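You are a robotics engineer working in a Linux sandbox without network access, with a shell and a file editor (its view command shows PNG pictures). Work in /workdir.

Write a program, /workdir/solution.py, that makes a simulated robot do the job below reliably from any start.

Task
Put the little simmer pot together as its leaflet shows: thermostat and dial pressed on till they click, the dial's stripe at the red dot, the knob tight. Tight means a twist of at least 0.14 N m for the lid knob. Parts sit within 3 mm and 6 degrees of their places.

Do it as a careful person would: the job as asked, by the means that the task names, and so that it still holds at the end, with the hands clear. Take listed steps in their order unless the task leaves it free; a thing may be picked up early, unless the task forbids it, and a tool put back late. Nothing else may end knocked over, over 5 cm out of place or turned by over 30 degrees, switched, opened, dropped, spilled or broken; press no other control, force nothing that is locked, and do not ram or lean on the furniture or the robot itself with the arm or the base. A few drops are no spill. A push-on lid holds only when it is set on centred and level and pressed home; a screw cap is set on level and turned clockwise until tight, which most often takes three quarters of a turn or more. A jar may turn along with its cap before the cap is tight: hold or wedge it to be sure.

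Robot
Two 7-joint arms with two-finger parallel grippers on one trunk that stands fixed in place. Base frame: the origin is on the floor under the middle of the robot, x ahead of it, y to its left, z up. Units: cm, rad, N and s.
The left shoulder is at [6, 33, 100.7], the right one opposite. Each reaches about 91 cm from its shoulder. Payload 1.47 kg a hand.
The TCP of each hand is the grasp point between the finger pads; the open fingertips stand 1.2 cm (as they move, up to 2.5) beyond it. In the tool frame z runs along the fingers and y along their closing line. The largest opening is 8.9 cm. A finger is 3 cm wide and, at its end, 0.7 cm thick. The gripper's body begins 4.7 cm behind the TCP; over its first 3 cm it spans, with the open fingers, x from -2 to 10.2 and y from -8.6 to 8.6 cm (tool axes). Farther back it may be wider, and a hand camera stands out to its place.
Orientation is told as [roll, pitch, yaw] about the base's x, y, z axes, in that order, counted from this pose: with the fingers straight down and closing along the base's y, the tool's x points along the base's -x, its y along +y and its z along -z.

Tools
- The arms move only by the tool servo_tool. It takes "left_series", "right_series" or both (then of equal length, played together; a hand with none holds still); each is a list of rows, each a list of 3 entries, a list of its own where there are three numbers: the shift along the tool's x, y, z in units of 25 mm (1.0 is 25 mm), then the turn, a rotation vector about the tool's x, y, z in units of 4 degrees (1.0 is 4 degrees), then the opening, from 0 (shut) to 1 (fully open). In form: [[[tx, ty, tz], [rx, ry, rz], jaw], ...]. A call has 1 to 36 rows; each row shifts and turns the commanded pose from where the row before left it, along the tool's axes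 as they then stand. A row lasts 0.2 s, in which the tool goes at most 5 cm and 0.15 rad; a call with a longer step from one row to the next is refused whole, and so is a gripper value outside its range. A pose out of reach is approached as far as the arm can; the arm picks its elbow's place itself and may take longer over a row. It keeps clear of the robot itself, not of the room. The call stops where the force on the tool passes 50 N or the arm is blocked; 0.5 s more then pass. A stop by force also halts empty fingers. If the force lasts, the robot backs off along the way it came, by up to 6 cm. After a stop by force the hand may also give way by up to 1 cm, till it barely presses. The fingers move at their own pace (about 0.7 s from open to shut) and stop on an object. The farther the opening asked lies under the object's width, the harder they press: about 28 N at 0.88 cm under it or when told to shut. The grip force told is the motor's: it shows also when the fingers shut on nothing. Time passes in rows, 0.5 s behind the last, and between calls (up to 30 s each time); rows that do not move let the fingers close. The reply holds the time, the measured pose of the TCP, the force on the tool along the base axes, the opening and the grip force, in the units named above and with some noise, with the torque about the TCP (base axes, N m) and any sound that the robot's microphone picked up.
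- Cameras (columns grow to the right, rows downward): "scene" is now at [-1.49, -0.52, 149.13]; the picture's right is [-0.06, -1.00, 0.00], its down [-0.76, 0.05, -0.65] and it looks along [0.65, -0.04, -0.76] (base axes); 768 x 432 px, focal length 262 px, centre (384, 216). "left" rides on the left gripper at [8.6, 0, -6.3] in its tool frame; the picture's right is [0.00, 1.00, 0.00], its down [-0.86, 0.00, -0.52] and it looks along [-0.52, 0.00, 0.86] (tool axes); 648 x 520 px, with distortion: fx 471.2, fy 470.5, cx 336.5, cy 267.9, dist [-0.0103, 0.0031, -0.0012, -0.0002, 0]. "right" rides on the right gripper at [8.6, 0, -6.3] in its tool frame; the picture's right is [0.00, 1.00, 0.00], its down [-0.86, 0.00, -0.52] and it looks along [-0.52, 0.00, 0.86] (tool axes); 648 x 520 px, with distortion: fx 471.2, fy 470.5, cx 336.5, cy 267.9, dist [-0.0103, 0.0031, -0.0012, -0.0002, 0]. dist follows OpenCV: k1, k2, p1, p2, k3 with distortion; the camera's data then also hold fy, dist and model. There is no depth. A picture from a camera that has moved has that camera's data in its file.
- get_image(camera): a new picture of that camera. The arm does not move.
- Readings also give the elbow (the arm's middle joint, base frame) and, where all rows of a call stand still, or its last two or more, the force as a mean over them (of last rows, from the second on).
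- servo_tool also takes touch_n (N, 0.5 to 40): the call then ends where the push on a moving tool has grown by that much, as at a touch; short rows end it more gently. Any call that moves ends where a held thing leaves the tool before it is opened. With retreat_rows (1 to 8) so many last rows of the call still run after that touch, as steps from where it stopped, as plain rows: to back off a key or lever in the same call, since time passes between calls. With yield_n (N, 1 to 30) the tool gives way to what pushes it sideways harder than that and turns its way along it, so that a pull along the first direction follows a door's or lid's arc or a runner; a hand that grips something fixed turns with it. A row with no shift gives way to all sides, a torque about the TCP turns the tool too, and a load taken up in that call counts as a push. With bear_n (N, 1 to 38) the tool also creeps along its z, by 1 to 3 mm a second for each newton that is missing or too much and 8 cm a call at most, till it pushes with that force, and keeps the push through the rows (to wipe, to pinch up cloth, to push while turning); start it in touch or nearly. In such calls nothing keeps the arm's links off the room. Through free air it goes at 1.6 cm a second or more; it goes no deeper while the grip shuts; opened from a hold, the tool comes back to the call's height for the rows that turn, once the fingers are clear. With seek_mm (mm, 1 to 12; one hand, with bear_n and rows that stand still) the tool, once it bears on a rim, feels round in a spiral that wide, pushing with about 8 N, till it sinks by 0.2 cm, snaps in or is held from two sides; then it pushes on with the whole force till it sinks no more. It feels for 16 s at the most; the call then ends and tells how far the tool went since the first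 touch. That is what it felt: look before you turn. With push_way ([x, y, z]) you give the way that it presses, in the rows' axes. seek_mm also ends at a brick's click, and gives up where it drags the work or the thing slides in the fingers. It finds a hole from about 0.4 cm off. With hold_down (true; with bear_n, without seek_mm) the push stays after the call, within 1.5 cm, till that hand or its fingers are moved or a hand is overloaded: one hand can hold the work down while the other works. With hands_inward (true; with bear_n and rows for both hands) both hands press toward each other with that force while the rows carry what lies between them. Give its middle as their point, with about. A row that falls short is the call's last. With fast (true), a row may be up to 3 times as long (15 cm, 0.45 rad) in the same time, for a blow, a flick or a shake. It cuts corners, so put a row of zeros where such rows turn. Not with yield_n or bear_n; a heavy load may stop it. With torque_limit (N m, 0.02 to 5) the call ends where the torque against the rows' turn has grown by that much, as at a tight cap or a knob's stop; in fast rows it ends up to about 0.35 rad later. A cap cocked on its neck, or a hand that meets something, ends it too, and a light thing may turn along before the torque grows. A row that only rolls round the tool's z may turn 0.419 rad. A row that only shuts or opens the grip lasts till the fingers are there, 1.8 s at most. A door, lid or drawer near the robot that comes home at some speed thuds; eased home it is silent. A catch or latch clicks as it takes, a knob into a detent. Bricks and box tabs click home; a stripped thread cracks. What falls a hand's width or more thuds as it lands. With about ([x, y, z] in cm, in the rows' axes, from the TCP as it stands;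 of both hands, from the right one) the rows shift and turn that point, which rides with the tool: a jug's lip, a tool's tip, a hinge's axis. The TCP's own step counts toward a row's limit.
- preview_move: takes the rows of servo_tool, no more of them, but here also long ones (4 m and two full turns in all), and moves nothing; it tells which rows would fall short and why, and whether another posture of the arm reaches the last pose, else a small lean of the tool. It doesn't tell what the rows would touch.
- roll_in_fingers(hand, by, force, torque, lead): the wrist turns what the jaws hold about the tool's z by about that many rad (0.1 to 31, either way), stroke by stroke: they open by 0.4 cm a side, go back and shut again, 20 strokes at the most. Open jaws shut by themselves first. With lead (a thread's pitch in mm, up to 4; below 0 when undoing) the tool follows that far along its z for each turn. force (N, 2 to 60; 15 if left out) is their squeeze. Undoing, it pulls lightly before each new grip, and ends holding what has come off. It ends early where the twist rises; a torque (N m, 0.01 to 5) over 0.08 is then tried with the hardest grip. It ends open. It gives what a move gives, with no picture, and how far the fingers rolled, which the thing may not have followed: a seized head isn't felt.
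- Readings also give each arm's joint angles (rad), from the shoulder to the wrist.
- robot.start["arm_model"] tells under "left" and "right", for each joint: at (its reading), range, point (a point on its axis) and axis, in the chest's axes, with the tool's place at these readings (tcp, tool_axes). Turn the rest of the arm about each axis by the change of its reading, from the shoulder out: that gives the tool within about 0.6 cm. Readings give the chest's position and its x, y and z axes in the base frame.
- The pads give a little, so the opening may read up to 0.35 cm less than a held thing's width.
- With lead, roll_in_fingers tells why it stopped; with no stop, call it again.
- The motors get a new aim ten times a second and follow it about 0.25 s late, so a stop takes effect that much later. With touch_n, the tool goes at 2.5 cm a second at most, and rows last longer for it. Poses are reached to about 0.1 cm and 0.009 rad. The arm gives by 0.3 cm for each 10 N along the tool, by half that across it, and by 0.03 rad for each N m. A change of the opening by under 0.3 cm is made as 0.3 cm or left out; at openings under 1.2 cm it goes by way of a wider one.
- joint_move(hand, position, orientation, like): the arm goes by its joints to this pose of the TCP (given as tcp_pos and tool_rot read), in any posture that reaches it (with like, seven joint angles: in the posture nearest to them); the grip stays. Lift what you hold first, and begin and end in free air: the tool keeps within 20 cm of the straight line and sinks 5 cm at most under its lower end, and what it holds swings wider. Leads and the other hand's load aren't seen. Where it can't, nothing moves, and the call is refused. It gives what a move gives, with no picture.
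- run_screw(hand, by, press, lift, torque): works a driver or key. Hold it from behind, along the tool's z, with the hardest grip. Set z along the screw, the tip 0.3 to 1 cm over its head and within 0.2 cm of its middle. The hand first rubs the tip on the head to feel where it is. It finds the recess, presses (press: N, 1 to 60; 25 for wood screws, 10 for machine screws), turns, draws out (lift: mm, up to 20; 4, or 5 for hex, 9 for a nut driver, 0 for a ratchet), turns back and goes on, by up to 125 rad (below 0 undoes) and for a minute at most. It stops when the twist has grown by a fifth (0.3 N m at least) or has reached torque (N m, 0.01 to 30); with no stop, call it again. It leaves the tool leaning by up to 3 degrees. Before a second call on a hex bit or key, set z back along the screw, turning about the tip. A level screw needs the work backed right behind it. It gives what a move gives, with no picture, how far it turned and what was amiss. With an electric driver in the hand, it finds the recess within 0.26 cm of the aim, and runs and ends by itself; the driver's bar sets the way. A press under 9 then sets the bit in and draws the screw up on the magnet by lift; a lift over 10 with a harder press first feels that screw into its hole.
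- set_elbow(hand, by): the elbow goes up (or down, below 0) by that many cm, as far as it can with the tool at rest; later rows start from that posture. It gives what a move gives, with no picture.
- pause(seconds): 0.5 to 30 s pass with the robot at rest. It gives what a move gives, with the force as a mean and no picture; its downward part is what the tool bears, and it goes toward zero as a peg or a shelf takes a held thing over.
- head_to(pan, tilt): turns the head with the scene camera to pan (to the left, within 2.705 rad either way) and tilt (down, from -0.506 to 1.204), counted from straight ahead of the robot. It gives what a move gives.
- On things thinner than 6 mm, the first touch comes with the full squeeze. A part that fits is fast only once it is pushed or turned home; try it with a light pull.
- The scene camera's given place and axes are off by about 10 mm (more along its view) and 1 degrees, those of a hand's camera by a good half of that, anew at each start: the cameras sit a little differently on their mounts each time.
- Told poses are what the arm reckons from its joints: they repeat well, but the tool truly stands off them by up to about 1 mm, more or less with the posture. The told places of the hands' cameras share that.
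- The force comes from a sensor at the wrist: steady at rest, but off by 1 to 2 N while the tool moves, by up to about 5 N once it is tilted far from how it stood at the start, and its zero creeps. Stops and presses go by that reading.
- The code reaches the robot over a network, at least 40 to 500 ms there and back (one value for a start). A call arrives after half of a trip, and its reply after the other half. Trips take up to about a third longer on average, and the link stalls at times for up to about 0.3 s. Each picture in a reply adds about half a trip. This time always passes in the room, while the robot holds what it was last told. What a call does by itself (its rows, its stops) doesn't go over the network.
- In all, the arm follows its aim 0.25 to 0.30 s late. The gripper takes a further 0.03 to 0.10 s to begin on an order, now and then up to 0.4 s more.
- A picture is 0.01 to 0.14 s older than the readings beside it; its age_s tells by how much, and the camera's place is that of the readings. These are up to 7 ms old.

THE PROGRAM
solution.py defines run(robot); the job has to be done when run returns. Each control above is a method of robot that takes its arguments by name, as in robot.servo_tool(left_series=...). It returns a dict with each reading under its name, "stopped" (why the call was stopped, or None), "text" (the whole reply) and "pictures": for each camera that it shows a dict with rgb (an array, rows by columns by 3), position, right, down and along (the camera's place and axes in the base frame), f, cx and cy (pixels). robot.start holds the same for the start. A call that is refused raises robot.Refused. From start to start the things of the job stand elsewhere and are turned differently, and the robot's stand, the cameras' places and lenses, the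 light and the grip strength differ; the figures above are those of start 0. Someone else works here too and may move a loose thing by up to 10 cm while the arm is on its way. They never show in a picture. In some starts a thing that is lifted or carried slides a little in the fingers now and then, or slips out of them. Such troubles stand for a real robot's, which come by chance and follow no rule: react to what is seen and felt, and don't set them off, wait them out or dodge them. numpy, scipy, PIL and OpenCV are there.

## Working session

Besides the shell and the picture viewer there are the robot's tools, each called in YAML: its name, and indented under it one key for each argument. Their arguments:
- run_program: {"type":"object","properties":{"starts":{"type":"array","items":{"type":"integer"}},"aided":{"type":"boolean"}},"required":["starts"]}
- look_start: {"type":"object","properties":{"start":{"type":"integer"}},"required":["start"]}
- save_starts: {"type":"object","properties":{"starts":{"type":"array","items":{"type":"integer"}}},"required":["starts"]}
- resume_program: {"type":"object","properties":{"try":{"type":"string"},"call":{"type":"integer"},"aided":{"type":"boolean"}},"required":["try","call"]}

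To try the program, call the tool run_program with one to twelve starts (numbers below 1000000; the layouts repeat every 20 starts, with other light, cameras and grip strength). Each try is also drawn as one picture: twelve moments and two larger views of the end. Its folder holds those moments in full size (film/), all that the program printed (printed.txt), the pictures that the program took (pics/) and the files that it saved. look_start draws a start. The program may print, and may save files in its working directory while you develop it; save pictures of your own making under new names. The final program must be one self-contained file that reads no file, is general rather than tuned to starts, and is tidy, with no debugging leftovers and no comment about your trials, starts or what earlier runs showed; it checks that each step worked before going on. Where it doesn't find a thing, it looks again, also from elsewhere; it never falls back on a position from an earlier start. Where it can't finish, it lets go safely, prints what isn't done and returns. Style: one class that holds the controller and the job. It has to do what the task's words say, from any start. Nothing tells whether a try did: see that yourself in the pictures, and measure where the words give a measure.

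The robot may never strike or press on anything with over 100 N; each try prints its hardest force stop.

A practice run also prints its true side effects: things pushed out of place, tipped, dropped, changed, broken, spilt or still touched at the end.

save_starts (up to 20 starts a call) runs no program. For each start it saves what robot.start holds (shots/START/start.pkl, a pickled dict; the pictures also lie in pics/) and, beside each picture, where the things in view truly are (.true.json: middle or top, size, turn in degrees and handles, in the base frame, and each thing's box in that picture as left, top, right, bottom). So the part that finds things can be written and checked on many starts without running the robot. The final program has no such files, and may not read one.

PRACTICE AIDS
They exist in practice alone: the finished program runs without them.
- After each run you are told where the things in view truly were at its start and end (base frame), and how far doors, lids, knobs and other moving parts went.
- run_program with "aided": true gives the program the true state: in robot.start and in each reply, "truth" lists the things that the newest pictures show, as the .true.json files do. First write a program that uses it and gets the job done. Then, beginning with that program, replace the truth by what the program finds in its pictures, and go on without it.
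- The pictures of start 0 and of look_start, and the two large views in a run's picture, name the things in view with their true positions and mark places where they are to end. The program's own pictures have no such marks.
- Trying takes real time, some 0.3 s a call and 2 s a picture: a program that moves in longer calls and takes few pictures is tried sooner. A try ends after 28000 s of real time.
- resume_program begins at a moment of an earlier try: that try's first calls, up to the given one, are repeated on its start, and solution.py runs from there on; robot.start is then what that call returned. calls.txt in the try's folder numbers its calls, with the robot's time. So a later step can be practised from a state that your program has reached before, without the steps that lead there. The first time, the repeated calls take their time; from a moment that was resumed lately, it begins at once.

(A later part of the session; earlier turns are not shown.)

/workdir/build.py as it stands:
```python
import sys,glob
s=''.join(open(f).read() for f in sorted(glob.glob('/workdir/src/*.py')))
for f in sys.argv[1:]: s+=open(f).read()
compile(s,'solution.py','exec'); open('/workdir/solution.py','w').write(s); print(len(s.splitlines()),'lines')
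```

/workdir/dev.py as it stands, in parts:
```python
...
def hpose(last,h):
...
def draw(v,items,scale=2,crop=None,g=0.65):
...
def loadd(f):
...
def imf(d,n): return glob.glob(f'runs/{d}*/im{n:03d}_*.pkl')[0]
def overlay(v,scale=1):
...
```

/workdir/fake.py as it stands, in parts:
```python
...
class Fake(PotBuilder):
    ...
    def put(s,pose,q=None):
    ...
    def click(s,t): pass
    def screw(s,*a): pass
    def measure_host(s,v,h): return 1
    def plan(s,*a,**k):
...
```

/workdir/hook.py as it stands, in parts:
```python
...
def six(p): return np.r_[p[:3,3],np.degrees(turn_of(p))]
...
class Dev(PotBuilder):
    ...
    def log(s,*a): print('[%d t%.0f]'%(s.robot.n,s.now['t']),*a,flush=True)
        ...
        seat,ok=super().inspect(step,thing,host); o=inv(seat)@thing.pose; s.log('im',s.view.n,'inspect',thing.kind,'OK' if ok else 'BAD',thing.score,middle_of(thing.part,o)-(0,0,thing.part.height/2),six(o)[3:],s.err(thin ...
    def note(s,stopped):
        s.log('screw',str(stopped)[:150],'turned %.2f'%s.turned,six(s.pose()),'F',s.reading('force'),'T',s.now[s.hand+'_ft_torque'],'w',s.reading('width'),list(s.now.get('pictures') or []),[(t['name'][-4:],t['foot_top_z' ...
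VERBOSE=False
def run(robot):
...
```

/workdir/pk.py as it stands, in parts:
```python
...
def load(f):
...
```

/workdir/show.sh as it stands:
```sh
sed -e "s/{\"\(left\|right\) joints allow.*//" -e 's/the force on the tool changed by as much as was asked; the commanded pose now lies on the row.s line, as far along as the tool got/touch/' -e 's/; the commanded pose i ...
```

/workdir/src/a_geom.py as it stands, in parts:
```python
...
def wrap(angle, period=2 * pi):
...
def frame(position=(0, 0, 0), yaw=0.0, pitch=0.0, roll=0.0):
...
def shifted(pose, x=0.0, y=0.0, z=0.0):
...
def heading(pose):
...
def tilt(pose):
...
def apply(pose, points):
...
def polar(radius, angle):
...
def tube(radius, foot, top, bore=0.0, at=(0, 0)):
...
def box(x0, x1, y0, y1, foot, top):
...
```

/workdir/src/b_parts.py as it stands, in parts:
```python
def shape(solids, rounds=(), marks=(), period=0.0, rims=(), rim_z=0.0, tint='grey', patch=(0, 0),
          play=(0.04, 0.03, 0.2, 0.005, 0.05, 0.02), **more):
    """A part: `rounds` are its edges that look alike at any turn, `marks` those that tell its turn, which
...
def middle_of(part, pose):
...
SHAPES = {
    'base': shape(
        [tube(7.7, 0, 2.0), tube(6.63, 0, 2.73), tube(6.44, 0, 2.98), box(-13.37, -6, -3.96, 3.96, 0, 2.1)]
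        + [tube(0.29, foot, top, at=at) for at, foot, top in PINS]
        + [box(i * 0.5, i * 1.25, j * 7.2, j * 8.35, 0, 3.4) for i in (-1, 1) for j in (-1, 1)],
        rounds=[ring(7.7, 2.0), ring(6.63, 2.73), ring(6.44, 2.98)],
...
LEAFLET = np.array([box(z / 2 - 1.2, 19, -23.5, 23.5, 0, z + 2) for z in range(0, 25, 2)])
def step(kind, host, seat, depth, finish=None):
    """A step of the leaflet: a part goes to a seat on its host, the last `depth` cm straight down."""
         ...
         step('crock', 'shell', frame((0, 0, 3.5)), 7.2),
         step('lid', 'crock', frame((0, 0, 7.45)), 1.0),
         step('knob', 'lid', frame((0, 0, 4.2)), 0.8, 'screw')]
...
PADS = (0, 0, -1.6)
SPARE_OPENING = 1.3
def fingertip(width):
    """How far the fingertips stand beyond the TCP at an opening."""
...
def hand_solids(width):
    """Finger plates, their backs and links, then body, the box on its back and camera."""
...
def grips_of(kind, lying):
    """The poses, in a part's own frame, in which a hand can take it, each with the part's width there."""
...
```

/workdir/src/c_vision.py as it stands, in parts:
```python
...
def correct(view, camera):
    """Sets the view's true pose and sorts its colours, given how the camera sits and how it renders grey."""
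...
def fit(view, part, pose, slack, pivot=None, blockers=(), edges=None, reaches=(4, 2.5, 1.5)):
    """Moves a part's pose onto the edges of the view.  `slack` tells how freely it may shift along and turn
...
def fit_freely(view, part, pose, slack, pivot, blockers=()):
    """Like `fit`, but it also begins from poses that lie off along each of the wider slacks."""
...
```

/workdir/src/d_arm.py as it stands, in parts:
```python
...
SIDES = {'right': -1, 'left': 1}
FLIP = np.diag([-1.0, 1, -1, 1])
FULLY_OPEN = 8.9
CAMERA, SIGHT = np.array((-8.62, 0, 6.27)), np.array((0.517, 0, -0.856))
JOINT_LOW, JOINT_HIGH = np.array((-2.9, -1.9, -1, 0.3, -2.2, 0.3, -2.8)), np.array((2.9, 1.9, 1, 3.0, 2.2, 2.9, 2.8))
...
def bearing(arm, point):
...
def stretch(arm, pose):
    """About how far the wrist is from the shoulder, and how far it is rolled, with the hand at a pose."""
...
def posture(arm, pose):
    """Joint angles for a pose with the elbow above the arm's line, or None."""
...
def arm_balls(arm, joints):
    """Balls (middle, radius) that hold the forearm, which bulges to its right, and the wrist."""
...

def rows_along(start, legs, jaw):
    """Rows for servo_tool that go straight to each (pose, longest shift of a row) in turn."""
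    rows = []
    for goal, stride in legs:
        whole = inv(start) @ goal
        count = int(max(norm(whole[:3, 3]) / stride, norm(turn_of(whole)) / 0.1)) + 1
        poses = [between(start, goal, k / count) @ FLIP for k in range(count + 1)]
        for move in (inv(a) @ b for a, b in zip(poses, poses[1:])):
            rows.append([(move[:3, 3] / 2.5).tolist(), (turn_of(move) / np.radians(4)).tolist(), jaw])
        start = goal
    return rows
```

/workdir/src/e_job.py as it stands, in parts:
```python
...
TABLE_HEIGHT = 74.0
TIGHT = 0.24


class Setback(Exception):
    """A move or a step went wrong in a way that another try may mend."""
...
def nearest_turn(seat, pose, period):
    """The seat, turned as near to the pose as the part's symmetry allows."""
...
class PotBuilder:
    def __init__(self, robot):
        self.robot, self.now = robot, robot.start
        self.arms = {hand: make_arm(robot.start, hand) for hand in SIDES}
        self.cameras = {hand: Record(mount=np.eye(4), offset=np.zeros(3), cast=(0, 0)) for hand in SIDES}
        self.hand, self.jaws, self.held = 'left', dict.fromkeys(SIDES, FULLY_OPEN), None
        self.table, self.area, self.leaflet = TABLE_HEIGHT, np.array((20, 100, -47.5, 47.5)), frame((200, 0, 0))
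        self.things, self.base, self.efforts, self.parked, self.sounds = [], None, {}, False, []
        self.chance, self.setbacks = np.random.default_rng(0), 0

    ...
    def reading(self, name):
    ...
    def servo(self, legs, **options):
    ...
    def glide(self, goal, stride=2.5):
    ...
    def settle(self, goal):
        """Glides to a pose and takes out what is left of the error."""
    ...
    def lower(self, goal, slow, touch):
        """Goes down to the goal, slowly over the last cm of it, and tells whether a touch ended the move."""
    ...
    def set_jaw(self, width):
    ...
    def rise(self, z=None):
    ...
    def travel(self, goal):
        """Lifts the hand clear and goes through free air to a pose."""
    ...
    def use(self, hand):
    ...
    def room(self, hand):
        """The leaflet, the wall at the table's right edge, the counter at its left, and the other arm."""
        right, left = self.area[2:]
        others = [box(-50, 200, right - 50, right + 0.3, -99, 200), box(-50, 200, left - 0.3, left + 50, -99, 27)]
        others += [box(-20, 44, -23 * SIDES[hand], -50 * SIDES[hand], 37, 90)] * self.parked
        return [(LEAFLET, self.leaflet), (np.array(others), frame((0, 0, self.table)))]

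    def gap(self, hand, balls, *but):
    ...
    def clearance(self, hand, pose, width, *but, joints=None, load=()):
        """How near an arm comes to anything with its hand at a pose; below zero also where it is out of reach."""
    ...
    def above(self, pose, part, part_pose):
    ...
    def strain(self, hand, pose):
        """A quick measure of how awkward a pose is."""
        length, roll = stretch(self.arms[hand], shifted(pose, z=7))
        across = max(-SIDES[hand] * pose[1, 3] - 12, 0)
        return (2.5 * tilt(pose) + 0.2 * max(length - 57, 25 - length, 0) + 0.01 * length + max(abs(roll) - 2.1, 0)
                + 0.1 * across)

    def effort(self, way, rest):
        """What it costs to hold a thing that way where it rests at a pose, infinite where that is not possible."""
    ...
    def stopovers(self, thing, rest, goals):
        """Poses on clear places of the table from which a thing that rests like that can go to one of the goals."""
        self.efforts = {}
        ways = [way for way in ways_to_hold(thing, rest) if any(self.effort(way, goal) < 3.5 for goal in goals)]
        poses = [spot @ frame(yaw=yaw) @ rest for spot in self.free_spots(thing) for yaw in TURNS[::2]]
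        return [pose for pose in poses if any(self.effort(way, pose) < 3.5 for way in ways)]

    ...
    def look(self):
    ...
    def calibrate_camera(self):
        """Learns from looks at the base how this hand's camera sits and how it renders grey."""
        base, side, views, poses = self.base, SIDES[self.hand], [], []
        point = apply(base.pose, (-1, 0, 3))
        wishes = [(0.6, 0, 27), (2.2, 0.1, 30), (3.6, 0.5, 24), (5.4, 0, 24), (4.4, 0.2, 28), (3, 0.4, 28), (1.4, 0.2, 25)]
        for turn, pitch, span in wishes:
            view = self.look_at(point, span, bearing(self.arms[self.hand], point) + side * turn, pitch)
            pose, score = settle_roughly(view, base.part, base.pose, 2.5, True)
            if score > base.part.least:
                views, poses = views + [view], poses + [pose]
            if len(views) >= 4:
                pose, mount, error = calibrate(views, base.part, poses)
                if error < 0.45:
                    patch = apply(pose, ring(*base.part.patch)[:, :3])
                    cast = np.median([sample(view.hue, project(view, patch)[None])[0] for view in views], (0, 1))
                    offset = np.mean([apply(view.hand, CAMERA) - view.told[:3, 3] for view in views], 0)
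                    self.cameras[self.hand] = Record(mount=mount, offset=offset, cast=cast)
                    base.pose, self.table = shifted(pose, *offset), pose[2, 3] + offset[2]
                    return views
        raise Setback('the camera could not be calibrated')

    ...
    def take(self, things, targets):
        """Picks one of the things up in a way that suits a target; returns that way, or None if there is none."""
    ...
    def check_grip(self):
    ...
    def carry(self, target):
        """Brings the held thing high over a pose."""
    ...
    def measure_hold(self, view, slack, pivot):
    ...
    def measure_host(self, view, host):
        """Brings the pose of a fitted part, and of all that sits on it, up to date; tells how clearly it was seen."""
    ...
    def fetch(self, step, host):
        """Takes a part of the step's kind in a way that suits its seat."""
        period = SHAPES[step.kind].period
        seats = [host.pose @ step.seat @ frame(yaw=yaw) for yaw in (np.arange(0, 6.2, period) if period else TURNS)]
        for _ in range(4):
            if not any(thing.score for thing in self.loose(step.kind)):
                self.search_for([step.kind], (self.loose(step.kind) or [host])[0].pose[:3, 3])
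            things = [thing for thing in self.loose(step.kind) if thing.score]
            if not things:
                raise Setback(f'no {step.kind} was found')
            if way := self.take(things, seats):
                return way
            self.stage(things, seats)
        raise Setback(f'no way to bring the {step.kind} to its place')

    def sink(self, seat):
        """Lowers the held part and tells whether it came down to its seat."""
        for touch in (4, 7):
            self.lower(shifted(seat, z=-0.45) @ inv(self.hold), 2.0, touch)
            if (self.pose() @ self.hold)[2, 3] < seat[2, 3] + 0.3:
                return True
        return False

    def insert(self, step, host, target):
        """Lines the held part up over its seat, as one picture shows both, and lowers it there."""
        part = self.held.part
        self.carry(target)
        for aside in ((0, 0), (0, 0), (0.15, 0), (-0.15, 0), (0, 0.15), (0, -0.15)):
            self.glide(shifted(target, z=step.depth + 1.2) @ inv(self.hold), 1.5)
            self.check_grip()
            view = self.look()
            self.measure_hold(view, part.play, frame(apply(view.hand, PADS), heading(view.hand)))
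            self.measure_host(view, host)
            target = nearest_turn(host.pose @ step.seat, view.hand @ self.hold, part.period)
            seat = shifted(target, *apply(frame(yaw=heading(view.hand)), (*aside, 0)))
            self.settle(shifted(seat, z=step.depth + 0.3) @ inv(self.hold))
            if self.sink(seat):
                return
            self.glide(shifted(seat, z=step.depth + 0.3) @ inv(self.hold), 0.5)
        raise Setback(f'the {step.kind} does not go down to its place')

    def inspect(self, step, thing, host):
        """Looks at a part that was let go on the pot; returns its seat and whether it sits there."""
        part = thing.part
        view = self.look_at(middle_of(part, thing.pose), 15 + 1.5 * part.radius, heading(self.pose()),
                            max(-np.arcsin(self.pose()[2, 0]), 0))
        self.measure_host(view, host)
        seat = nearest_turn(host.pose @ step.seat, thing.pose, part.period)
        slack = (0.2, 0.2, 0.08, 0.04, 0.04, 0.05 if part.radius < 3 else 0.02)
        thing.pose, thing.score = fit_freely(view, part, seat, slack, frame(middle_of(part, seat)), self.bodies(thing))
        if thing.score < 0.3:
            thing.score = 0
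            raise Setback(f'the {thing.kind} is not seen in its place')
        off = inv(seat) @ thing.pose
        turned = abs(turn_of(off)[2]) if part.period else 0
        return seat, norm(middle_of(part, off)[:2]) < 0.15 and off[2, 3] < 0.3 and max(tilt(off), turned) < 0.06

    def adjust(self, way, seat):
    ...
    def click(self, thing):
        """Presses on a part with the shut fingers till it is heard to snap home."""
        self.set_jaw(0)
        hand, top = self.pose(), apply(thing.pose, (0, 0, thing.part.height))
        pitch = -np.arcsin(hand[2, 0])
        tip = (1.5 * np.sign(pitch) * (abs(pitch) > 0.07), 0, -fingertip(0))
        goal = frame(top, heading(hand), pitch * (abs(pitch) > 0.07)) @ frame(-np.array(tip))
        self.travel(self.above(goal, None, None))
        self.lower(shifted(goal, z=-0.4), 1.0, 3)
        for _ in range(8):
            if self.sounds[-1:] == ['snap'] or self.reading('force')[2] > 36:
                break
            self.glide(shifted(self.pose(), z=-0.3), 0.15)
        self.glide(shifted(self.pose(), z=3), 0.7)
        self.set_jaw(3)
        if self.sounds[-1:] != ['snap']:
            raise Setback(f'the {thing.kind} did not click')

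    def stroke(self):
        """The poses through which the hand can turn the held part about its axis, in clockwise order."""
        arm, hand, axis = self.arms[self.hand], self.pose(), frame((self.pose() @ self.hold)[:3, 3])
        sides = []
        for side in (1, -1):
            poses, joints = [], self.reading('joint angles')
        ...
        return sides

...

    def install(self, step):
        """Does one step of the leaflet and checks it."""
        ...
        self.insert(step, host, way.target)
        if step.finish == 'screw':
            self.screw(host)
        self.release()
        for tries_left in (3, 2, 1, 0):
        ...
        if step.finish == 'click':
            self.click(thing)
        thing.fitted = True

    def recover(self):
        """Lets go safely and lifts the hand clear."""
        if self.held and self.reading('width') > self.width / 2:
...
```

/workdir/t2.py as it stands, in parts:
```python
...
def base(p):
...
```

```bash
cd /workdir && sh show.sh runs/014_start8 | sed -n 3,14p && cat > t12.py <<'E'
from dev import *
ims=[]
for n in (15,16):
    v=loadd(imf('014_start8',n)); ims.append(overlay(v,1))
cv2.imwrite('v/a.png',np.hstack(ims))
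E
python3 t12.py
```

```text
28 plan dial right cost 3.5 at [49.06 -38. ] s0.68 yaw 1.46>1.62 tilt .00>0.00 err [-.24 -.2 -.09] -2.2 .7s
31 plan dial right cost 2.9 at [49.22 -37.62] s0.59 yaw 1.48>1.62 tilt .00>0.00 err [-.08 .18 -.09] -1.1 .5s
39 im 15 hold dial .41 w 2.75 [.21 -.03 .01 -1.44 -.35 -1.71] err [. .39 -.07] -2.8
44 im 16 hold dial .40 w 2.75 [-.02 .01 -. -.01 -.9 .46] err [-.06 .35 -.03] -3.0
44 im 16 host base .41 [-.14 -.09 -.02 -. -.01 .32] err [-.09 -.2 -.1 ] -.1
48 lowered dial touch rel base [-9.72 -.02 3.35 -.35 -.53 179.88] F [.2 .3 .2] w 2.75
49 lowered dial touch rel base [-9.68 .06 3.34 -.27 .1 179.88] F [. .4 .3] w 2.75
52 im 17 hold dial .43 w 2.75 [-.02 .01 .02 .01 .01 .2 ] err [-.1 .28 . ] -3.0
52 im 17 host base .40 [. -. -. . -. -.04] err [-.09 -.2 -.1 ] -.1
56 lowered dial touch rel base [-9.62 .04 3.36 .07 -.31 -179.88] F [-.1 -.1 .6] w 2.75
57 lowered dial touch rel base [-9.64 . 3.36 .07 -.31 -179.88] F [.2 .1 .7] w 2.75
60 im 18 hold dial .44 w 2.75 [-.02 -.01 .05 .04 .05 .07] err [-.06 .26 -.01] -2.8
```

View /workdir/v/a.png

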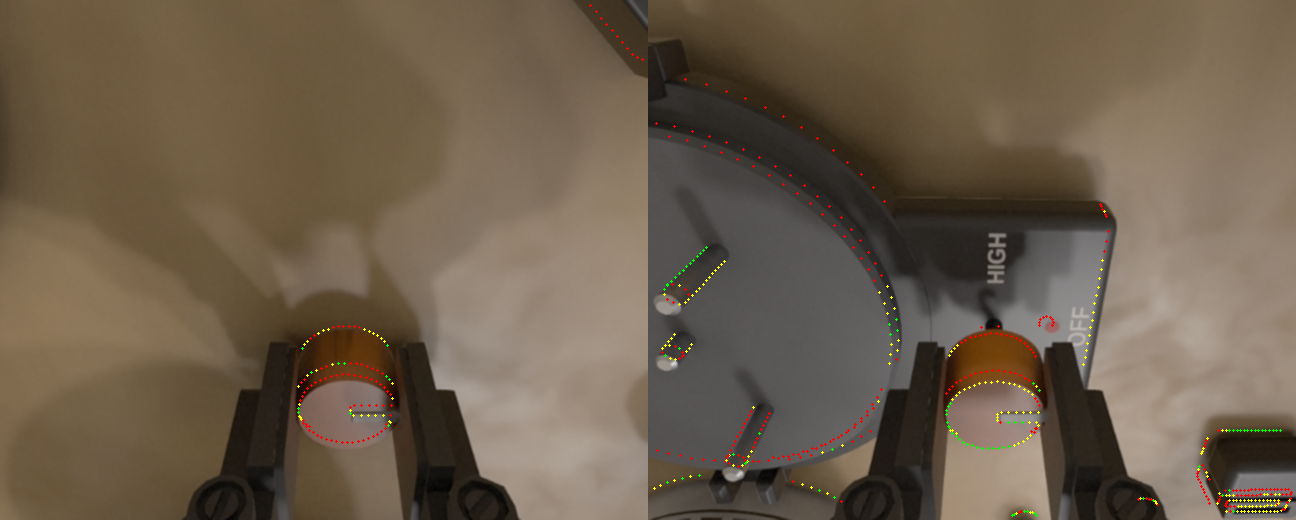

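```bash
cd /workdir && sh show.sh runs/014_start8 400 | sed -n 1p && cat > t12.py <<'E'
from dev import *
d='014_start8'
last=loadd(imf(d,16)); cam=last.r['cameras']['right']; B=[P for k,P in last.things if k=='base'][0]
print([(t['name'],t['centre'],t['yaw'],t['foot_top_z']) for t in last.truth if 'base' in t['name']],B[:3,3],np.degrees(heading(B)))
ims=[]
for n in (2,3,4,5):
    v=loadd(imf(d,n)); correct(v,cam); print(v.side,fit(v,SHAPES['base'],B,(1e-4,)*6)[1]); ims.append(draw(v,[('base',B)],2,crop=600))
H=max(i.shape[0] for i in ims);W=max(i.shape[1] for i in ims)
ims=[cv2.copyMakeBorder(i,0,H-i.shape[0],0,W-i.shape[1],0) for i in ims]
cv2.imwrite('v/a.png',np.vstack([np.hstack(ims[:2]),np.hstack(ims[2:])]))
E
python3 t12.py; cat runs/014_start8/pics/000_right.json 2>/dev/null | head -30; ls runs/014_start8 | head -5;  ls runs/014_start8/pics | head
```

```text
28 area [30.89 96.14 -54.61 45.39] leaflet [76.14 -10.36 73.91 . . -6.88] missing [] [right [-.25 -.19 -1.78 .45 .09 -. ] [-.08 -.03 .25] left [-.45 .39 .84 .48 .11 1.07] [.09 .02 -.02]]
[('simmer pot base', [55.2, -3.4, 76.8], -87.0, [74.0, 79.6])] [58.14 -3.36 73.91] 2.582939925719118
right 0.26089559506248233
right 0.22959229794722458
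right 0.2892218087402503
right 0.2290765660658855
{"position": [33.06, -20.5, 114.56], "right": [0.0028, 1.0, -0.0029], "down": [0.8557, -0.0009, 0.5175], "along": [0.5175, -0.0039, -0.8557], "f": 471.2, "cx": 336.5, "cy": 267.9, "fy": 470.5, "dist": [-0.0103, 0.0031, -0.0012, -0.0002, 0], "model": "radial", "age_s": 0.089}calls.txt
film
film.png
im001_right.pkl
im002_right.pkl
000_left.json
000_left.png
000_right.json
000_right.png
000_scene.json
000_scene.png
004_right.json
004_right.png
007_right.json
007_right.png
```

```bash
cd /workdir && cat > t12.py <<'E'
from dev import *
np.set_printoptions(precision=3)
for d in sorted(glob.glob('runs/01[04]_start*')):
  for h in ('right','left'):
    A=[];b=[];R=[]
    for f in sorted(glob.glob(d+f'/im*_{h}.pkl')):
        r=pickle.load(open(f,'rb')); p=r['pictures'][h]; H=hpose(r['last'],h)
        A.append(np.c_[H[:3,:3],np.eye(3)]); b.append(np.array(p['position'])-H[:3,3]); R.append(H[:3,:3].T@np.array(p['along']))
    A=np.vstack(A);b=np.concatenate(b); x=np.linalg.lstsq(A,b,rcond=None)[0]; x0=np.linalg.lstsq(A[:,:3],b,rcond=None)[0]
    print(d[5:],h,len(b)//3,x,'rms',(A@x-b).std().round(3),'| only hand',x0,(A[:,:3]@x0-b).std().round(3),np.mean(R,0),np.std(R,0),p['f'])
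E
python3 t12.py
```

```text
010_start7 right 17 [-8.631  0.007  6.361  0.006  0.075 -0.102] rms 0.026 | only hand [-8.606 -0.009  6.256] 0.039 [ 0.517 -0.    -0.856] [0.001 0.001 0.   ] 471.2
010_start7 left 30 [-8.626 -0.005  6.303 -0.053 -0.121 -0.034] rms 0.034 | only hand [-8.657  0.056  6.262] 0.061 [ 0.517 -0.    -0.856] [0.001 0.001 0.001] 471.2
014_start14 right 44 [-8.613 -0.001  6.31  -0.072 -0.014 -0.037] rms 0.024 | only hand [-8.587  0.026  6.276] 0.038 [ 0.516 -0.    -0.857] [0.002 0.002 0.001] 471.2
014_start14 left 33 [-8.613  0.007  6.286  0.141 -0.004  0.002] rms 0.028 | only hand [-8.617 -0.081  6.284] 0.063 [ 0.516 -0.001 -0.856] [0.001 0.002 0.001] 471.2
014_start2 right 56 [-8.615 -0.003  6.295  0.017  0.06  -0.011] rms 0.031 | only hand [-8.642  0.     6.285] 0.04 [ 0.517 -0.    -0.856] [0.001 0.001 0.   ] 471.2
014_start2 left 40 [-8.614  0.003  6.304 -0.036 -0.097 -0.017] rms 0.025 | only hand [-8.645  0.018  6.318] 0.037 [ 0.517 -0.    -0.856] [0.001 0.001 0.   ] 471.2
014_start8 right 39 [-8.481 -0.003  6.123  0.05   0.032 -0.082] rms 0.02 | only hand [-8.455 -0.042  6.041] 0.027 [ 0.516 -0.001 -0.857] [0.001 0.001 0.001] 471.2
014_start8 left 6 [-8.619  0.007  6.346 -0.084 -0.038 -0.046] rms 0.017 | only hand [-8.626  0.037  6.303] 0.038 [ 0.517 -0.001 -0.856] [0.001 0.001 0.001] 471.2
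```

```bash
cd /workdir
cat > t12.py <<'E'
from dev import *
d='014_start14'
ims=[]
for n in (29,33):
    v=loadd(imf(d,n)); k,P=v.held[0]; B=[P for k,P in v.things if k=='base'][0]; S=[P for k,P in v.things if k=='shield'][0]
    P,s=fit_freely(v,SHAPES[k],P,SHAPES[k].play,frame(apply(v.H,PADS),heading(v.H)))
    bl=[(SHAPES[k].solids,P),(SHAPES['shield'].solids,S)]
    B2,s2=fit_freely(v,SHAPES['base'],B,(0.15, 0.15, 0.03, 0.001, 0.001, 0.01),frame(B[:3,3]),bl)
    print(s,s2,(inv(v.H)@P)[:3,3],(inv(v.H)@B2)[:3,3])
    ims.append(draw(v,[(k,P),('base',B2,bl)],3)[450:1560,500:1500])
cv2.imwrite('v/a.png',ims[0])
for d,ns in (('014_start2',(70,72,74,76,80,82,96)),('014_start14',(61,65,77))):
  for n in ns: print(n,[(t['name'][-6:],t['tilt'],t['foot_top_z']) for t in loadd(imf(d,n)).truth if 'handle' in t['name']])
E
python3 t12.py
```

```text
0.7432157236647208 0.6609923684279025 [-0.09 -0.02 -3.42] [-0.06 -0.02 -8.87]
0.7317001792717327 0.6634577906218165 [-0.08 -0.11 -3.37] [-0.08 -0.05 -8.84]
70 [('handle', 0, [74.0, 76.0]), ('handle', 3, [83.8, 86.0])]
72 [('handle', 0, [74.0, 76.0]), ('handle', 3, [83.8, 86.0])]
74 [('handle', 0, [74.0, 76.0]), ('handle', 3, [83.8, 86.0])]
76 [('handle', 0, [74.0, 76.0]), ('handle', 1, [83.9, 85.9])]
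80 [('handle', 3, [83.8, 86.0]), ('handle', 3, [83.8, 86.0])]
82 [('handle', 3, [83.8, 86.0]), ('handle', 3, [83.8, 86.0])]
96 [('handle', 3, [83.8, 86.0]), ('handle', 3, [83.8, 86.0])]
61 [('handle', 0, [74.0, 76.0]), ('handle', 3, [83.8, 86.0])]
65 [('handle', 3, [83.8, 86.0]), ('handle', 3, [83.8, 86.0])]
77 [('handle', 3, [83.8, 86.0]), ('handle', 3, [83.8, 86.0])]
```

View /workdir/v/a.png

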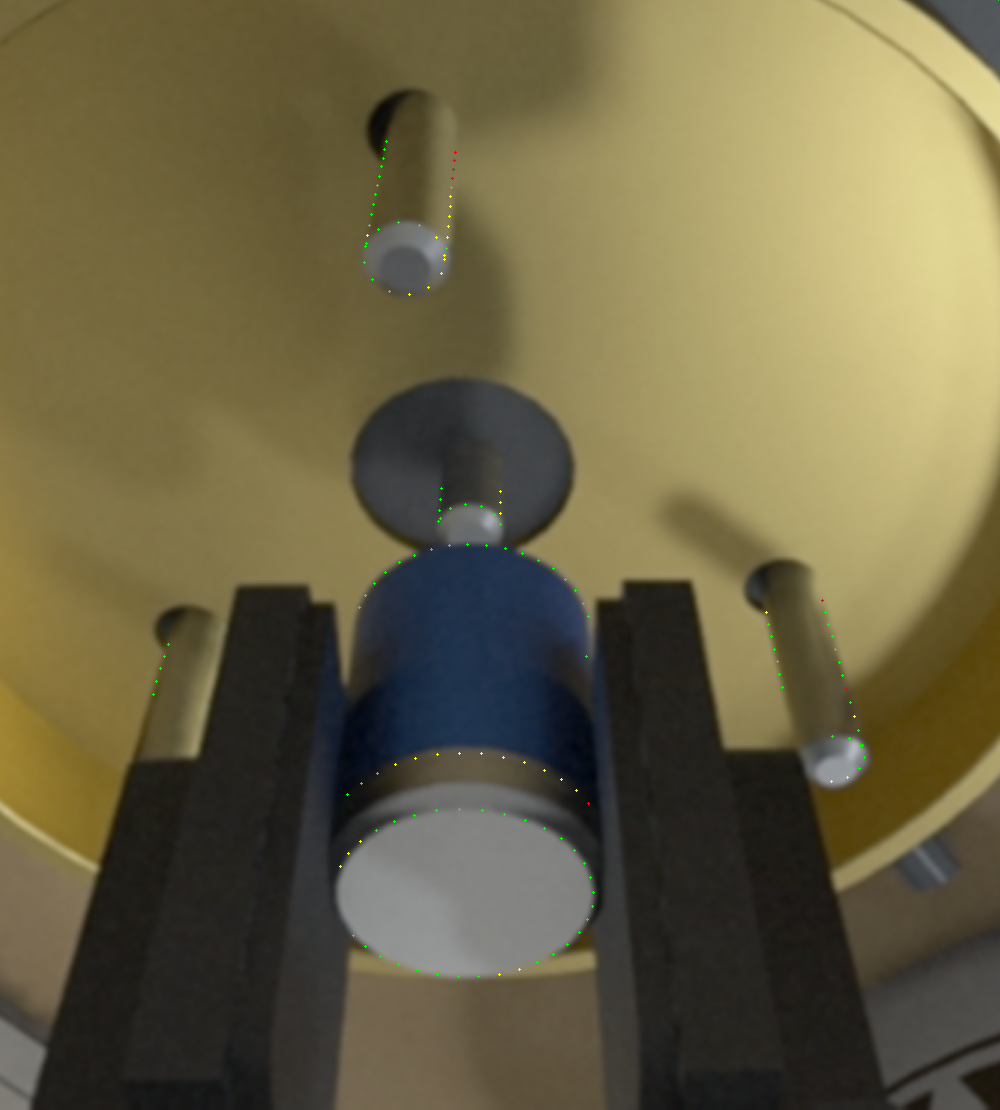

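```bash
cd /workdir && python3 - <<'E'
def sub(f,a,b,n=1):
    s=open(f).read(); assert s.count(a)>=1,(f,a); open(f,'w').write(s.replace(a,b,n))
def cut(f,a,b,new):
    s=open(f).read(); i=s.index(a); j=s.index(b,i); open(f,'w').write(s[:i]+new+s[j:])
J='src/e_job.py'
sub(J,"""                    offset = np.mean([apply(view.hand, CAMERA) - view.told[:3, 3] for view in views], 0)
""","""                    offset = told_offset(views)
""")
sub('src/d_arm.py',"def rows_along","""def told_offset(views):
    \"\"\"The shift between the frames in which a hand and its camera are told; the camera may sit anywhere on its axis.\"\"\"
    slopes = np.vstack([np.c_[np.eye(3), view.told[:3, 2]] for view in views])
    gaps = np.concatenate([apply(view.hand, CAMERA) - view.told[:3, 3] for view in views])
    return np.linalg.lstsq(slopes, gaps, rcond=None)[0][:3]


def fingertips_on(point, yaw, pitch, width):
    \"\"\"The pose of a hand whose lowest fingertip edge has its middle at the point.\"\"\"
    return frame(point, yaw, pitch) @ frame((-1.5 * np.sign(pitch), 0, fingertip(width)))


def arm_solids(arm, pose, width):
    \"\"\"A hand and its arm as obstacles.\"\"\"
    tubes = [tube(radius, z - radius, z + radius, at=(x, y)) for x, y, z, radius in arm_balls(arm, posture(arm, pose))]
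    return [(hand_solids(width), pose), (np.array(tubes), np.eye(4))]


def rows_along""")
sub('src/d_arm.py',"[-8.62","[-8.62") if False else None
sub('src/d_arm.py',"(-8.62, 0, 6.27)","(-8.615, 0, 6.3)")
sub(J,"""        others += [box(-20, 44, -23 * SIDES[hand], -50 * SIDES[hand], 37, 90)] * self.parked
        return [(LEAFLET, self.leaflet), (np.array(others), frame((0, 0, self.table)))]
""","""        others += [box(-20, 44, -23 * SIDES[hand], -50 * SIDES[hand], 37, 90)] * (self.parked and not self.bracing)
        return [(LEAFLET, self.leaflet), (np.array(others), frame((0, 0, self.table))), *self.bracing]
""")
sub(J,"self.chance, self.setbacks = np.random.default_rng(0), 0","self.chance, self.setbacks, self.bracing = np.random.default_rng(0), 0, []")
sub(J,"return (2.5 * tilt(pose) + 0.2","return (2 * tilt(pose) + tilt(pose) ** 2 + 0.2")
sub(J,"self.effort(way, goal) < 3.5","self.effort(way, goal) < 4.5")
sub(J,"self.effort(way, pose) < 3.5","self.effort(way, pose) < 4.5")
sub(J,"""            if way := self.take(things, seats):
                return way
""","""            upright = [thing for thing in things if tilt(thing.pose) < 1]
            if upright and (way := self.take(upright, seats)):
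                return way
""")
cut(J,"    def sink(self","    def inspect(",'''    def sink(self, seat):
        """Lowers the held part and tells whether it came down to its seat."""
        self.lower(shifted(seat, z=-0.45) @ inv(self.hold), 2.0, 4)
        return (self.pose() @ self.hold)[2, 3] < seat[2, 3] + 0.3

    def rub(self, middle, radius):
        """Moves the held part, lightly pressed, once round a small circle; tells whether it sank on the way."""
        top = self.pose()[2, 3]
        for half in (0, pi):
            level = shifted(middle, z=self.pose()[2, 3] - middle[2, 3])
            angles = half + np.linspace(0, pi, int(radius * 25) + 4)
            self.servo([(shifted(level, *polar(radius, angle)), 0.2) for angle in angles], bear_n=3,
                       push_way=apply(FLIP, -level[2, :3]).tolist())
            self.note(radius, top)
            if self.pose()[2, 3] < top - 0.25:
                return True
        return False

    def feel_in(self, seat):
        """Brings the held part down to its seat, feeling for the way where it comes to rest too high."""
        middle = seat @ inv(self.hold)
        if self.sink(seat):
            return True
        for radius in (0.05, 0.1, 0.16, 0.22):
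            if self.rub(middle, radius):
                found = self.pose() @ self.hold
                if self.sink(shifted(seat, *(found - seat)[:2, 3])):
                    return True
        return False

    def insert(self, step, host, target):
        """Lines the held part up over its seat, as one picture shows both, and lowers it there."""
        part = self.held.part
        self.carry(target)
        for _ in range(3):
            self.glide(shifted(target, z=step.depth + 1.2) @ inv(self.hold), 1.5)
            self.check_grip()
            view = self.look()
            self.measure_hold(view, part.play, frame(apply(view.hand, PADS), heading(view.hand)))
            self.measure_host(view, host)
            target = shifted(nearest_turn(host.pose @ step.seat, view.hand @ self.hold, part.period), *BIAS)
            self.settle(shifted(target, z=step.depth + 0.3) @ inv(self.hold))
            if self.feel_in(target):
                return
            self.glide(shifted(self.pose(), z=1), 0.5)
        raise Setback(f'the {step.kind} does not go down to its place')

''')
sub(J,"""        return seat, norm(middle_of(part, off)[:2]) < 0.15 and off[2, 3] < 0.3 and max(tilt(off), turned) < 0.06
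""","""        level = tilt(off) < (0.15 if part.radius < 3 else 0.05)
        return seat, level and norm(middle_of(part, off)[:2]) < 0.17 and off[2, 3] < 0.3 and turned < 0.065
""")
sub(J,"""        tip = (1.5 * np.sign(pitch) * (abs(pitch) > 0.07), 0, -fingertip(0))
        goal = frame(top, heading(hand), pitch * (abs(pitch) > 0.07)) @ frame(-np.array(tip))
""","""        goal = fingertips_on(top, heading(hand), pitch * (abs(pitch) > 0.07), 0)
""")
cut(J,"    def stroke(self","    def install(",'''    def longest_stroke(self, hand, knob):
        """The poses, in clockwise order, through which a hand can best turn the knob, and what they are worth."""
        strokes = [(-np.inf, [])]
        for grip, width in grips_of(knob.kind, False):
            if abs(heading(grip)) < 0.01 and grip[2, 0] <= 0:
                first = bearing(self.arms[hand], knob.pose[:3, 3]) + np.where(TURNS[1:], -TURNS[1:], 0)
                run = []
                for yaw in first:
                    pose = frame(knob.pose[:3, 3], yaw) @ grip
                    free = abs(stretch(self.arms[hand], pose)[1]) < 2.4 and self.clearance(
                        hand, pose, width + SPARE_OPENING, knob) > 0.8 and posture(self.arms[hand], shifted(pose, z=5)) is not None
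                    run = (run + [pose])[-13:] if free else []
                    if len(run) > 2:
                        strokes.append((min(len(run), 9) + 0.1 * len(run) - 8 * tilt(grip), run))
        return max(strokes, key=lambda pair: pair[0])

    def plan_screwing(self, knob, lid):
        """A hand and its pose to hold the lid still, and the other hand with its stroke."""
        plans = []
        for holder, turner in (SIDES, reversed(SIDES)):
            rim = apply(lid.pose, (0, 0, 0.93))
            poses = [fingertips_on(rim + (*polar(-2.8, yaw), 0), yaw, -lean, FULLY_OPEN)
                     for yaw in TURNS for lean in (0.95, 1.1, 1.25)]
            poses = [pose for pose in poses if self.clearance(holder, pose, FULLY_OPEN, lid) > 0.3
                     and self.clearance(holder, self.above(pose, None, None), FULLY_OPEN) > 1]
            for pose in sorted(poses, key=lambda each: self.strain(holder, each) - 3 * tilt(each))[:6]:
                self.bracing = arm_solids(self.arms[holder], pose, FULLY_OPEN)
                worth, stroke = self.longest_stroke(turner, knob)
                self.bracing = []
                plans.append((worth - self.strain(holder, pose) + 3 * tilt(pose), holder, pose, turner, stroke))
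        worth, *plan = max(plans, key=lambda each: each[0], default=[-np.inf])
        if worth == -np.inf:
            raise Setback('no way to turn the knob')
        return plan

    def turn_knob(self, knob, stroke):
        """Turns the knob stroke by stroke till it takes a tight twist."""
        opening = 2 * knob.part.radius + SPARE_OPENING
        self.set_jaw(opening)
        self.travel(shifted(stroke[0], z=5))
        if self.lower(stroke[0], 0.5, 4):
            raise Setback('the fingers met something on their way to the knob')
        axis, self.turned = frame(knob.pose[:3, 3]), 0
        for _ in range(int(36 / (TURNS[1] * (len(stroke) - 2)))):
            self.settle(stroke[0])
            slack = self.reading('ft_torque')[2]
            self.set_jaw(0)
            legs = [(shifted(pose, z=-0.008 * k), 1) for k, pose in enumerate(stroke[1:-1])]
            stopped = self.servo(legs, torque_limit=0.2)
            self.turned += -wrap(heading(self.pose()) - heading(stroke[0]) + 2) + 2
            self.note2(stopped, slack)
            twists = [self.reading('ft_torque')[2] - slack]
            while (stopped or twists[0] > 0.08) and len(twists) < 8 and max(twists) < 0.3:
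                self.glide(axis @ frame(yaw=-0.035) @ inv(axis) @ self.pose())
                twists.append(self.reading('ft_torque')[2] - slack)
                self.note2('step', slack)
            self.set_jaw(opening)
            if max(twists) > 0.16:
                return self.glide(shifted(self.pose(), z=4), 0.7)
            nearest = np.argmin([abs(wrap(heading(pose) - heading(self.pose()))) for pose in stroke])
            self.servo([(pose, 1) for pose in stroke[nearest::-1]])
        raise Setback('the knob does not get tight')

    def screw(self, knob, lid):
        """One hand presses on the lid's rim, on either side of the knob, while the other turns the knob."""
        holder, brace, turner, stroke = self.plan_screwing(knob, lid)
        self.use(holder)
        self.set_jaw(FULLY_OPEN)
        self.travel(self.above(brace, None, None))
        self.lower(shifted(brace, z=-0.6), 1.0, 3)
        self.note2('brace', 0)
        self.servo([(self.pose(), 1)] * 5, bear_n=14, push_way=apply(FLIP, -brace[2, :3]).tolist(), hold_down=True)
        self.note2('braced', 0)
        self.hand, self.bracing = turner, arm_solids(self.arms[holder], brace, FULLY_OPEN)
        try:
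            self.turn_knob(knob, stroke)
        finally:
            self.use(holder)
            self.bracing = []
            self.glide(shifted(self.pose(), z=2), 0.5)
            self.rise()

''')
sub(J,"""        if step.finish == 'screw':
            self.screw(host)
""","")
sub(J,"""            self.click(thing)
""","""            self.click(thing)
        if step.finish == 'screw':
            self.screw(thing, host)
            self.inspect(step, thing, host)
""")
sub(J,"TIGHT = 0.24\n","TIGHT = 0.24\nBIAS = (0, 0)\n")
sub('src/b_parts.py',"frame((0, 0, 7.45))","frame((0, 0, 7.3))")
cut('hook.py',"    def note(s","VERBOSE=False","""    turned=0
    def note(s,radius,top):
        s.log('rub',radius,'dz %.2f'%(s.pose()[2,3]-top),six(inv(s.base.pose)@s.pose()@s.hold)[:3],'F',s.reading('force'))
    def note2(s,stopped,slack):
        s.log('screw',str(stopped)[:60],'turned %.2f'%s.turned,six(s.pose())[:3],'F',s.reading('force'),'T %.2f'%(s.reading('ft_torque')[2]-slack),'w',s.reading('width'),[(t['centre'][:2] if 'rock' in t['name'] else t['foot_top_z'][0],t['yaw']) for t in (s.robot.get_image(camera='scene').get('truth') or []) if t['name'].split()[-1] in('knob','lid','crock')])
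    def plan_screwing(s,*a):
        t0=time.time(); p=super().plan_screwing(*a); s.log('screwplan',p[0],'yaw %.2f tilt %.2f'%(heading(p[1]),tilt(p[1])),len(p[3]),'tilt %.2f'%tilt(p[3][0]),'%.1fs'%(time.time()-t0)); return p
""")
sub('fake.py',"    def screw(s,*a): pass\n","""    def turn_knob(s,knob,stroke): s.travel(shifted(stroke[0],z=5)); s.put(shifted(stroke[-2],z=4))
    def note2(s,*a): pass
    def note(s,*a): pass
    def feel_in(s,seat): s.put(seat@inv(s.hold)); return True
    def plan_screwing(s,*a):
        t0=time.time(); p=super().plan_screwing(*a); s.notes.append('SCREW holder %s yaw %.2f tilt %.2f q %s; n%d tilt %.2f %.1fs'%(p[0],heading(p[1]),tilt(p[1]),posture(s.arms[p[0]],p[1]),len(p[3]),tilt(p[3][0]),time.time()-t0)); return p
""")
E
cat > fk.sh <<'E'
(python3 fake.py 0 1 2 3 4 5 6 7 8 9 > f1.txt 2>&1 & python3 fake.py 10 11 12 13 14 15 16 17 18 19 > f2.txt 2>&1; wait); cat f1.txt f2.txt | sed 's/ | via//g; s/look[^|]*|//g; s/\(space\|plate\|shell\|crock\|shiel\|lid\|dial\|handl\|knob\):[^|]*|//g; s/  */ /g' | cut -c1-300
E
sh fk.sh
```

```text
0 38s therm:l0.15>0.15 c1.5 | therm:l0.30>0.97 c4.7 | therm:l0.00 c3.0 | SCREW holder left yaw -1.31 tilt 0.95 q [0.32 0.42 0. 1.91 1.41 0.76 1.07]; n6 tilt 0.00 3.5s
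1 27s therm:r0.70>0.57 c5.1 | therm:r0.00 c3.6 | SCREW holder right yaw 1.05 tilt 1.10 q [0.37 0.45 0. 1.92 1.89 0.63 0.84]; n5 tilt 0.15 2.9s
2 38s therm:l0.60>0.67 c4.7 | therm:l0.00 c2.5 | SCREW holder left yaw -0.00 tilt 1.10 q [ 0.78 0.19 0. 2.29 -1.92 0.73 -0.7 ]; n13 tilt 0.00 4.0s
3 41s therm:l0.15>0.15 c1.9 | therm:r0.45>0.82 c4.7 | therm:r0.00 c3.0 | SCREW holder left yaw -0.00 tilt 0.95 q [ 1.02 0.17 0. 2.25 -1.48 0.77 -0.93]; n8 tilt 0.00 4.3s
4 39s therm:l0.30>0.30 c2.9 | therm:l0.45>0.82 c5.3 | therm:l0.00 c2.7 | SCREW holder left yaw 0.26 tilt 0.95 q [ 0.88 0.28 0. 2.1 -1.37 0.85 -0.97]; n8 tilt 0.00 3.8s
5 41s therm:l0.00>0.00 c1.3 | therm:l0.70>0.57 c4.7 | therm:l0.00 c2.3 | SCREW holder left yaw -0.00 tilt 0.95 q [ 0.93 -0.01 0. 2.48 -1.6 0.71 -0.88]; n8 tilt 0.00 3.9s
6 35s therm:l0.70>0.57 c4.3 | therm:l0.00 c3.2 | SCREW holder left yaw -1.05 tilt 1.10 q [0.36 0.38 0. 2.02 1.92 0.64 0.79]; n6 tilt 0.15 3.1s
7 27s therm:l0.45>0.82 c4.1 | therm:l0.00 c2.2 | SCREW holder left yaw 0.26 tilt 0.95 q [ 0.92 0.23 0. 2.18 -1.36 0.88 -0.94]; n8 tilt 0.00 3.8s
8 19s therm:l0.00 c2.4 | SCREW holder left yaw -0.00 tilt 0.95 q [ 0.76 0.32 0. 2.06 -1.62 0.59 -1.01]; n7 tilt 0.00 3.5s
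9 32s therm:l0.60>0.67 c4.2 | therm:l0.00 c2.6 | SCREW holder right yaw -0.00 tilt 0.95 q [ 0.72 0.31 0. 2.07 -1.65 0.57 -1.01]; n7 tilt 0.00 3.5s
10 37s therm:l0.60>0.67 c4.3 | therm:l0.00 c2.2 | SCREW holder right yaw -0.26 tilt 0.95 q [ 0.93 0.12 0. 2.32 -1.38 0.88 -0.9 ]; n8 tilt 0.00 4.2s
11 26s therm:l0.15>1.12 c6.1 | therm:l0.15 c4.3 | SCREW holder left yaw -0.00 tilt 1.10 q [ 0.92 0.54 0. 1.8 -1.64 0.79 -0.94]; n13 tilt 0.00 3.3s
12 29s therm:r0.15>1.12 c7.9 | therm:r0.00 c3.0 | SCREW holder left yaw -0.00 tilt 1.10 q [ 0.72 0.28 0. 2.17 -1.94 0.68 -0.73]; n13 tilt 0.00 4.0s
13 18s therm:l0.15 c4.1 | SCREW holder left yaw -1.05 tilt 1.10 q [0.31 0.52 0. 1.82 1.79 0.66 0.91]; n5 tilt 0.45 1.8s
14 27s therm:l0.70>0.57 c4.3 | therm:l0.00 c2.5 | SCREW holder left yaw -0.00 tilt 1.10 q [ 0.96 0.38 0. 2.04 -1.69 0.82 -0.83]; n13 tilt 0.00 4.0s
15 29s therm:l0.15>1.12 c5.4 | therm:l0.15 c3.7 | SCREW holder right yaw 1.05 tilt 1.10 q [0.36 0.45 0. 1.92 1.88 0.63 0.83]; n5 tilt 0.15 2.5s
16 32s via | servo-out | therm:l0.30>0.97 c4.6 | therm:l0.00 c2.2 | SCREW holder left yaw -0.00 tilt 0.95 q [ 0.93 0.01 0. 2.45 -1.59 0.71 -0.88]; n8 tilt 0.00 3.9s
no clear way for the arm
no clear way for the arm
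17 56s therm:l0.00>0.00 c1.1 | therm:r0.85>0.42 c4.5 | therm:r0.85>0.42 c4.5 | therm:r0.85>0.42 c4.5 | therm:r0.00 c3.5 | SCREW holder right yaw -0.00 tilt 0.95 q [ 0.87 0.12 0. 2.32 -1.61 0.67 -0.91]; n8 tilt 0.00 3.7s
18 31s therm:l0.20>0.20 c3.3 | therm:l0.70>0.57 c6.8 | therm:l0.00 c2.5 | SCREW holder right yaw -0.00 tilt 0.95 q [ 0.86 0.14 0. 2.3 -1.62 0.66 -0.92]; n8 tilt 0.00 3.8s
19 25s therm:l0.15>1.12 c5.0 | therm:l0.00 c2.3 | SCREW holder right yaw -0.00 tilt 1.10 q [ 0.82 0.06 0. 2.46 -1.91 0.76 -0.67]; n13 tilt 0.00 3.8s
```

```bash
cd /workdir && echo "BIAS=(0.1,0.09)" > bias.py && python3 build.py hook.py bias.py
```

```text
1548 lines
```

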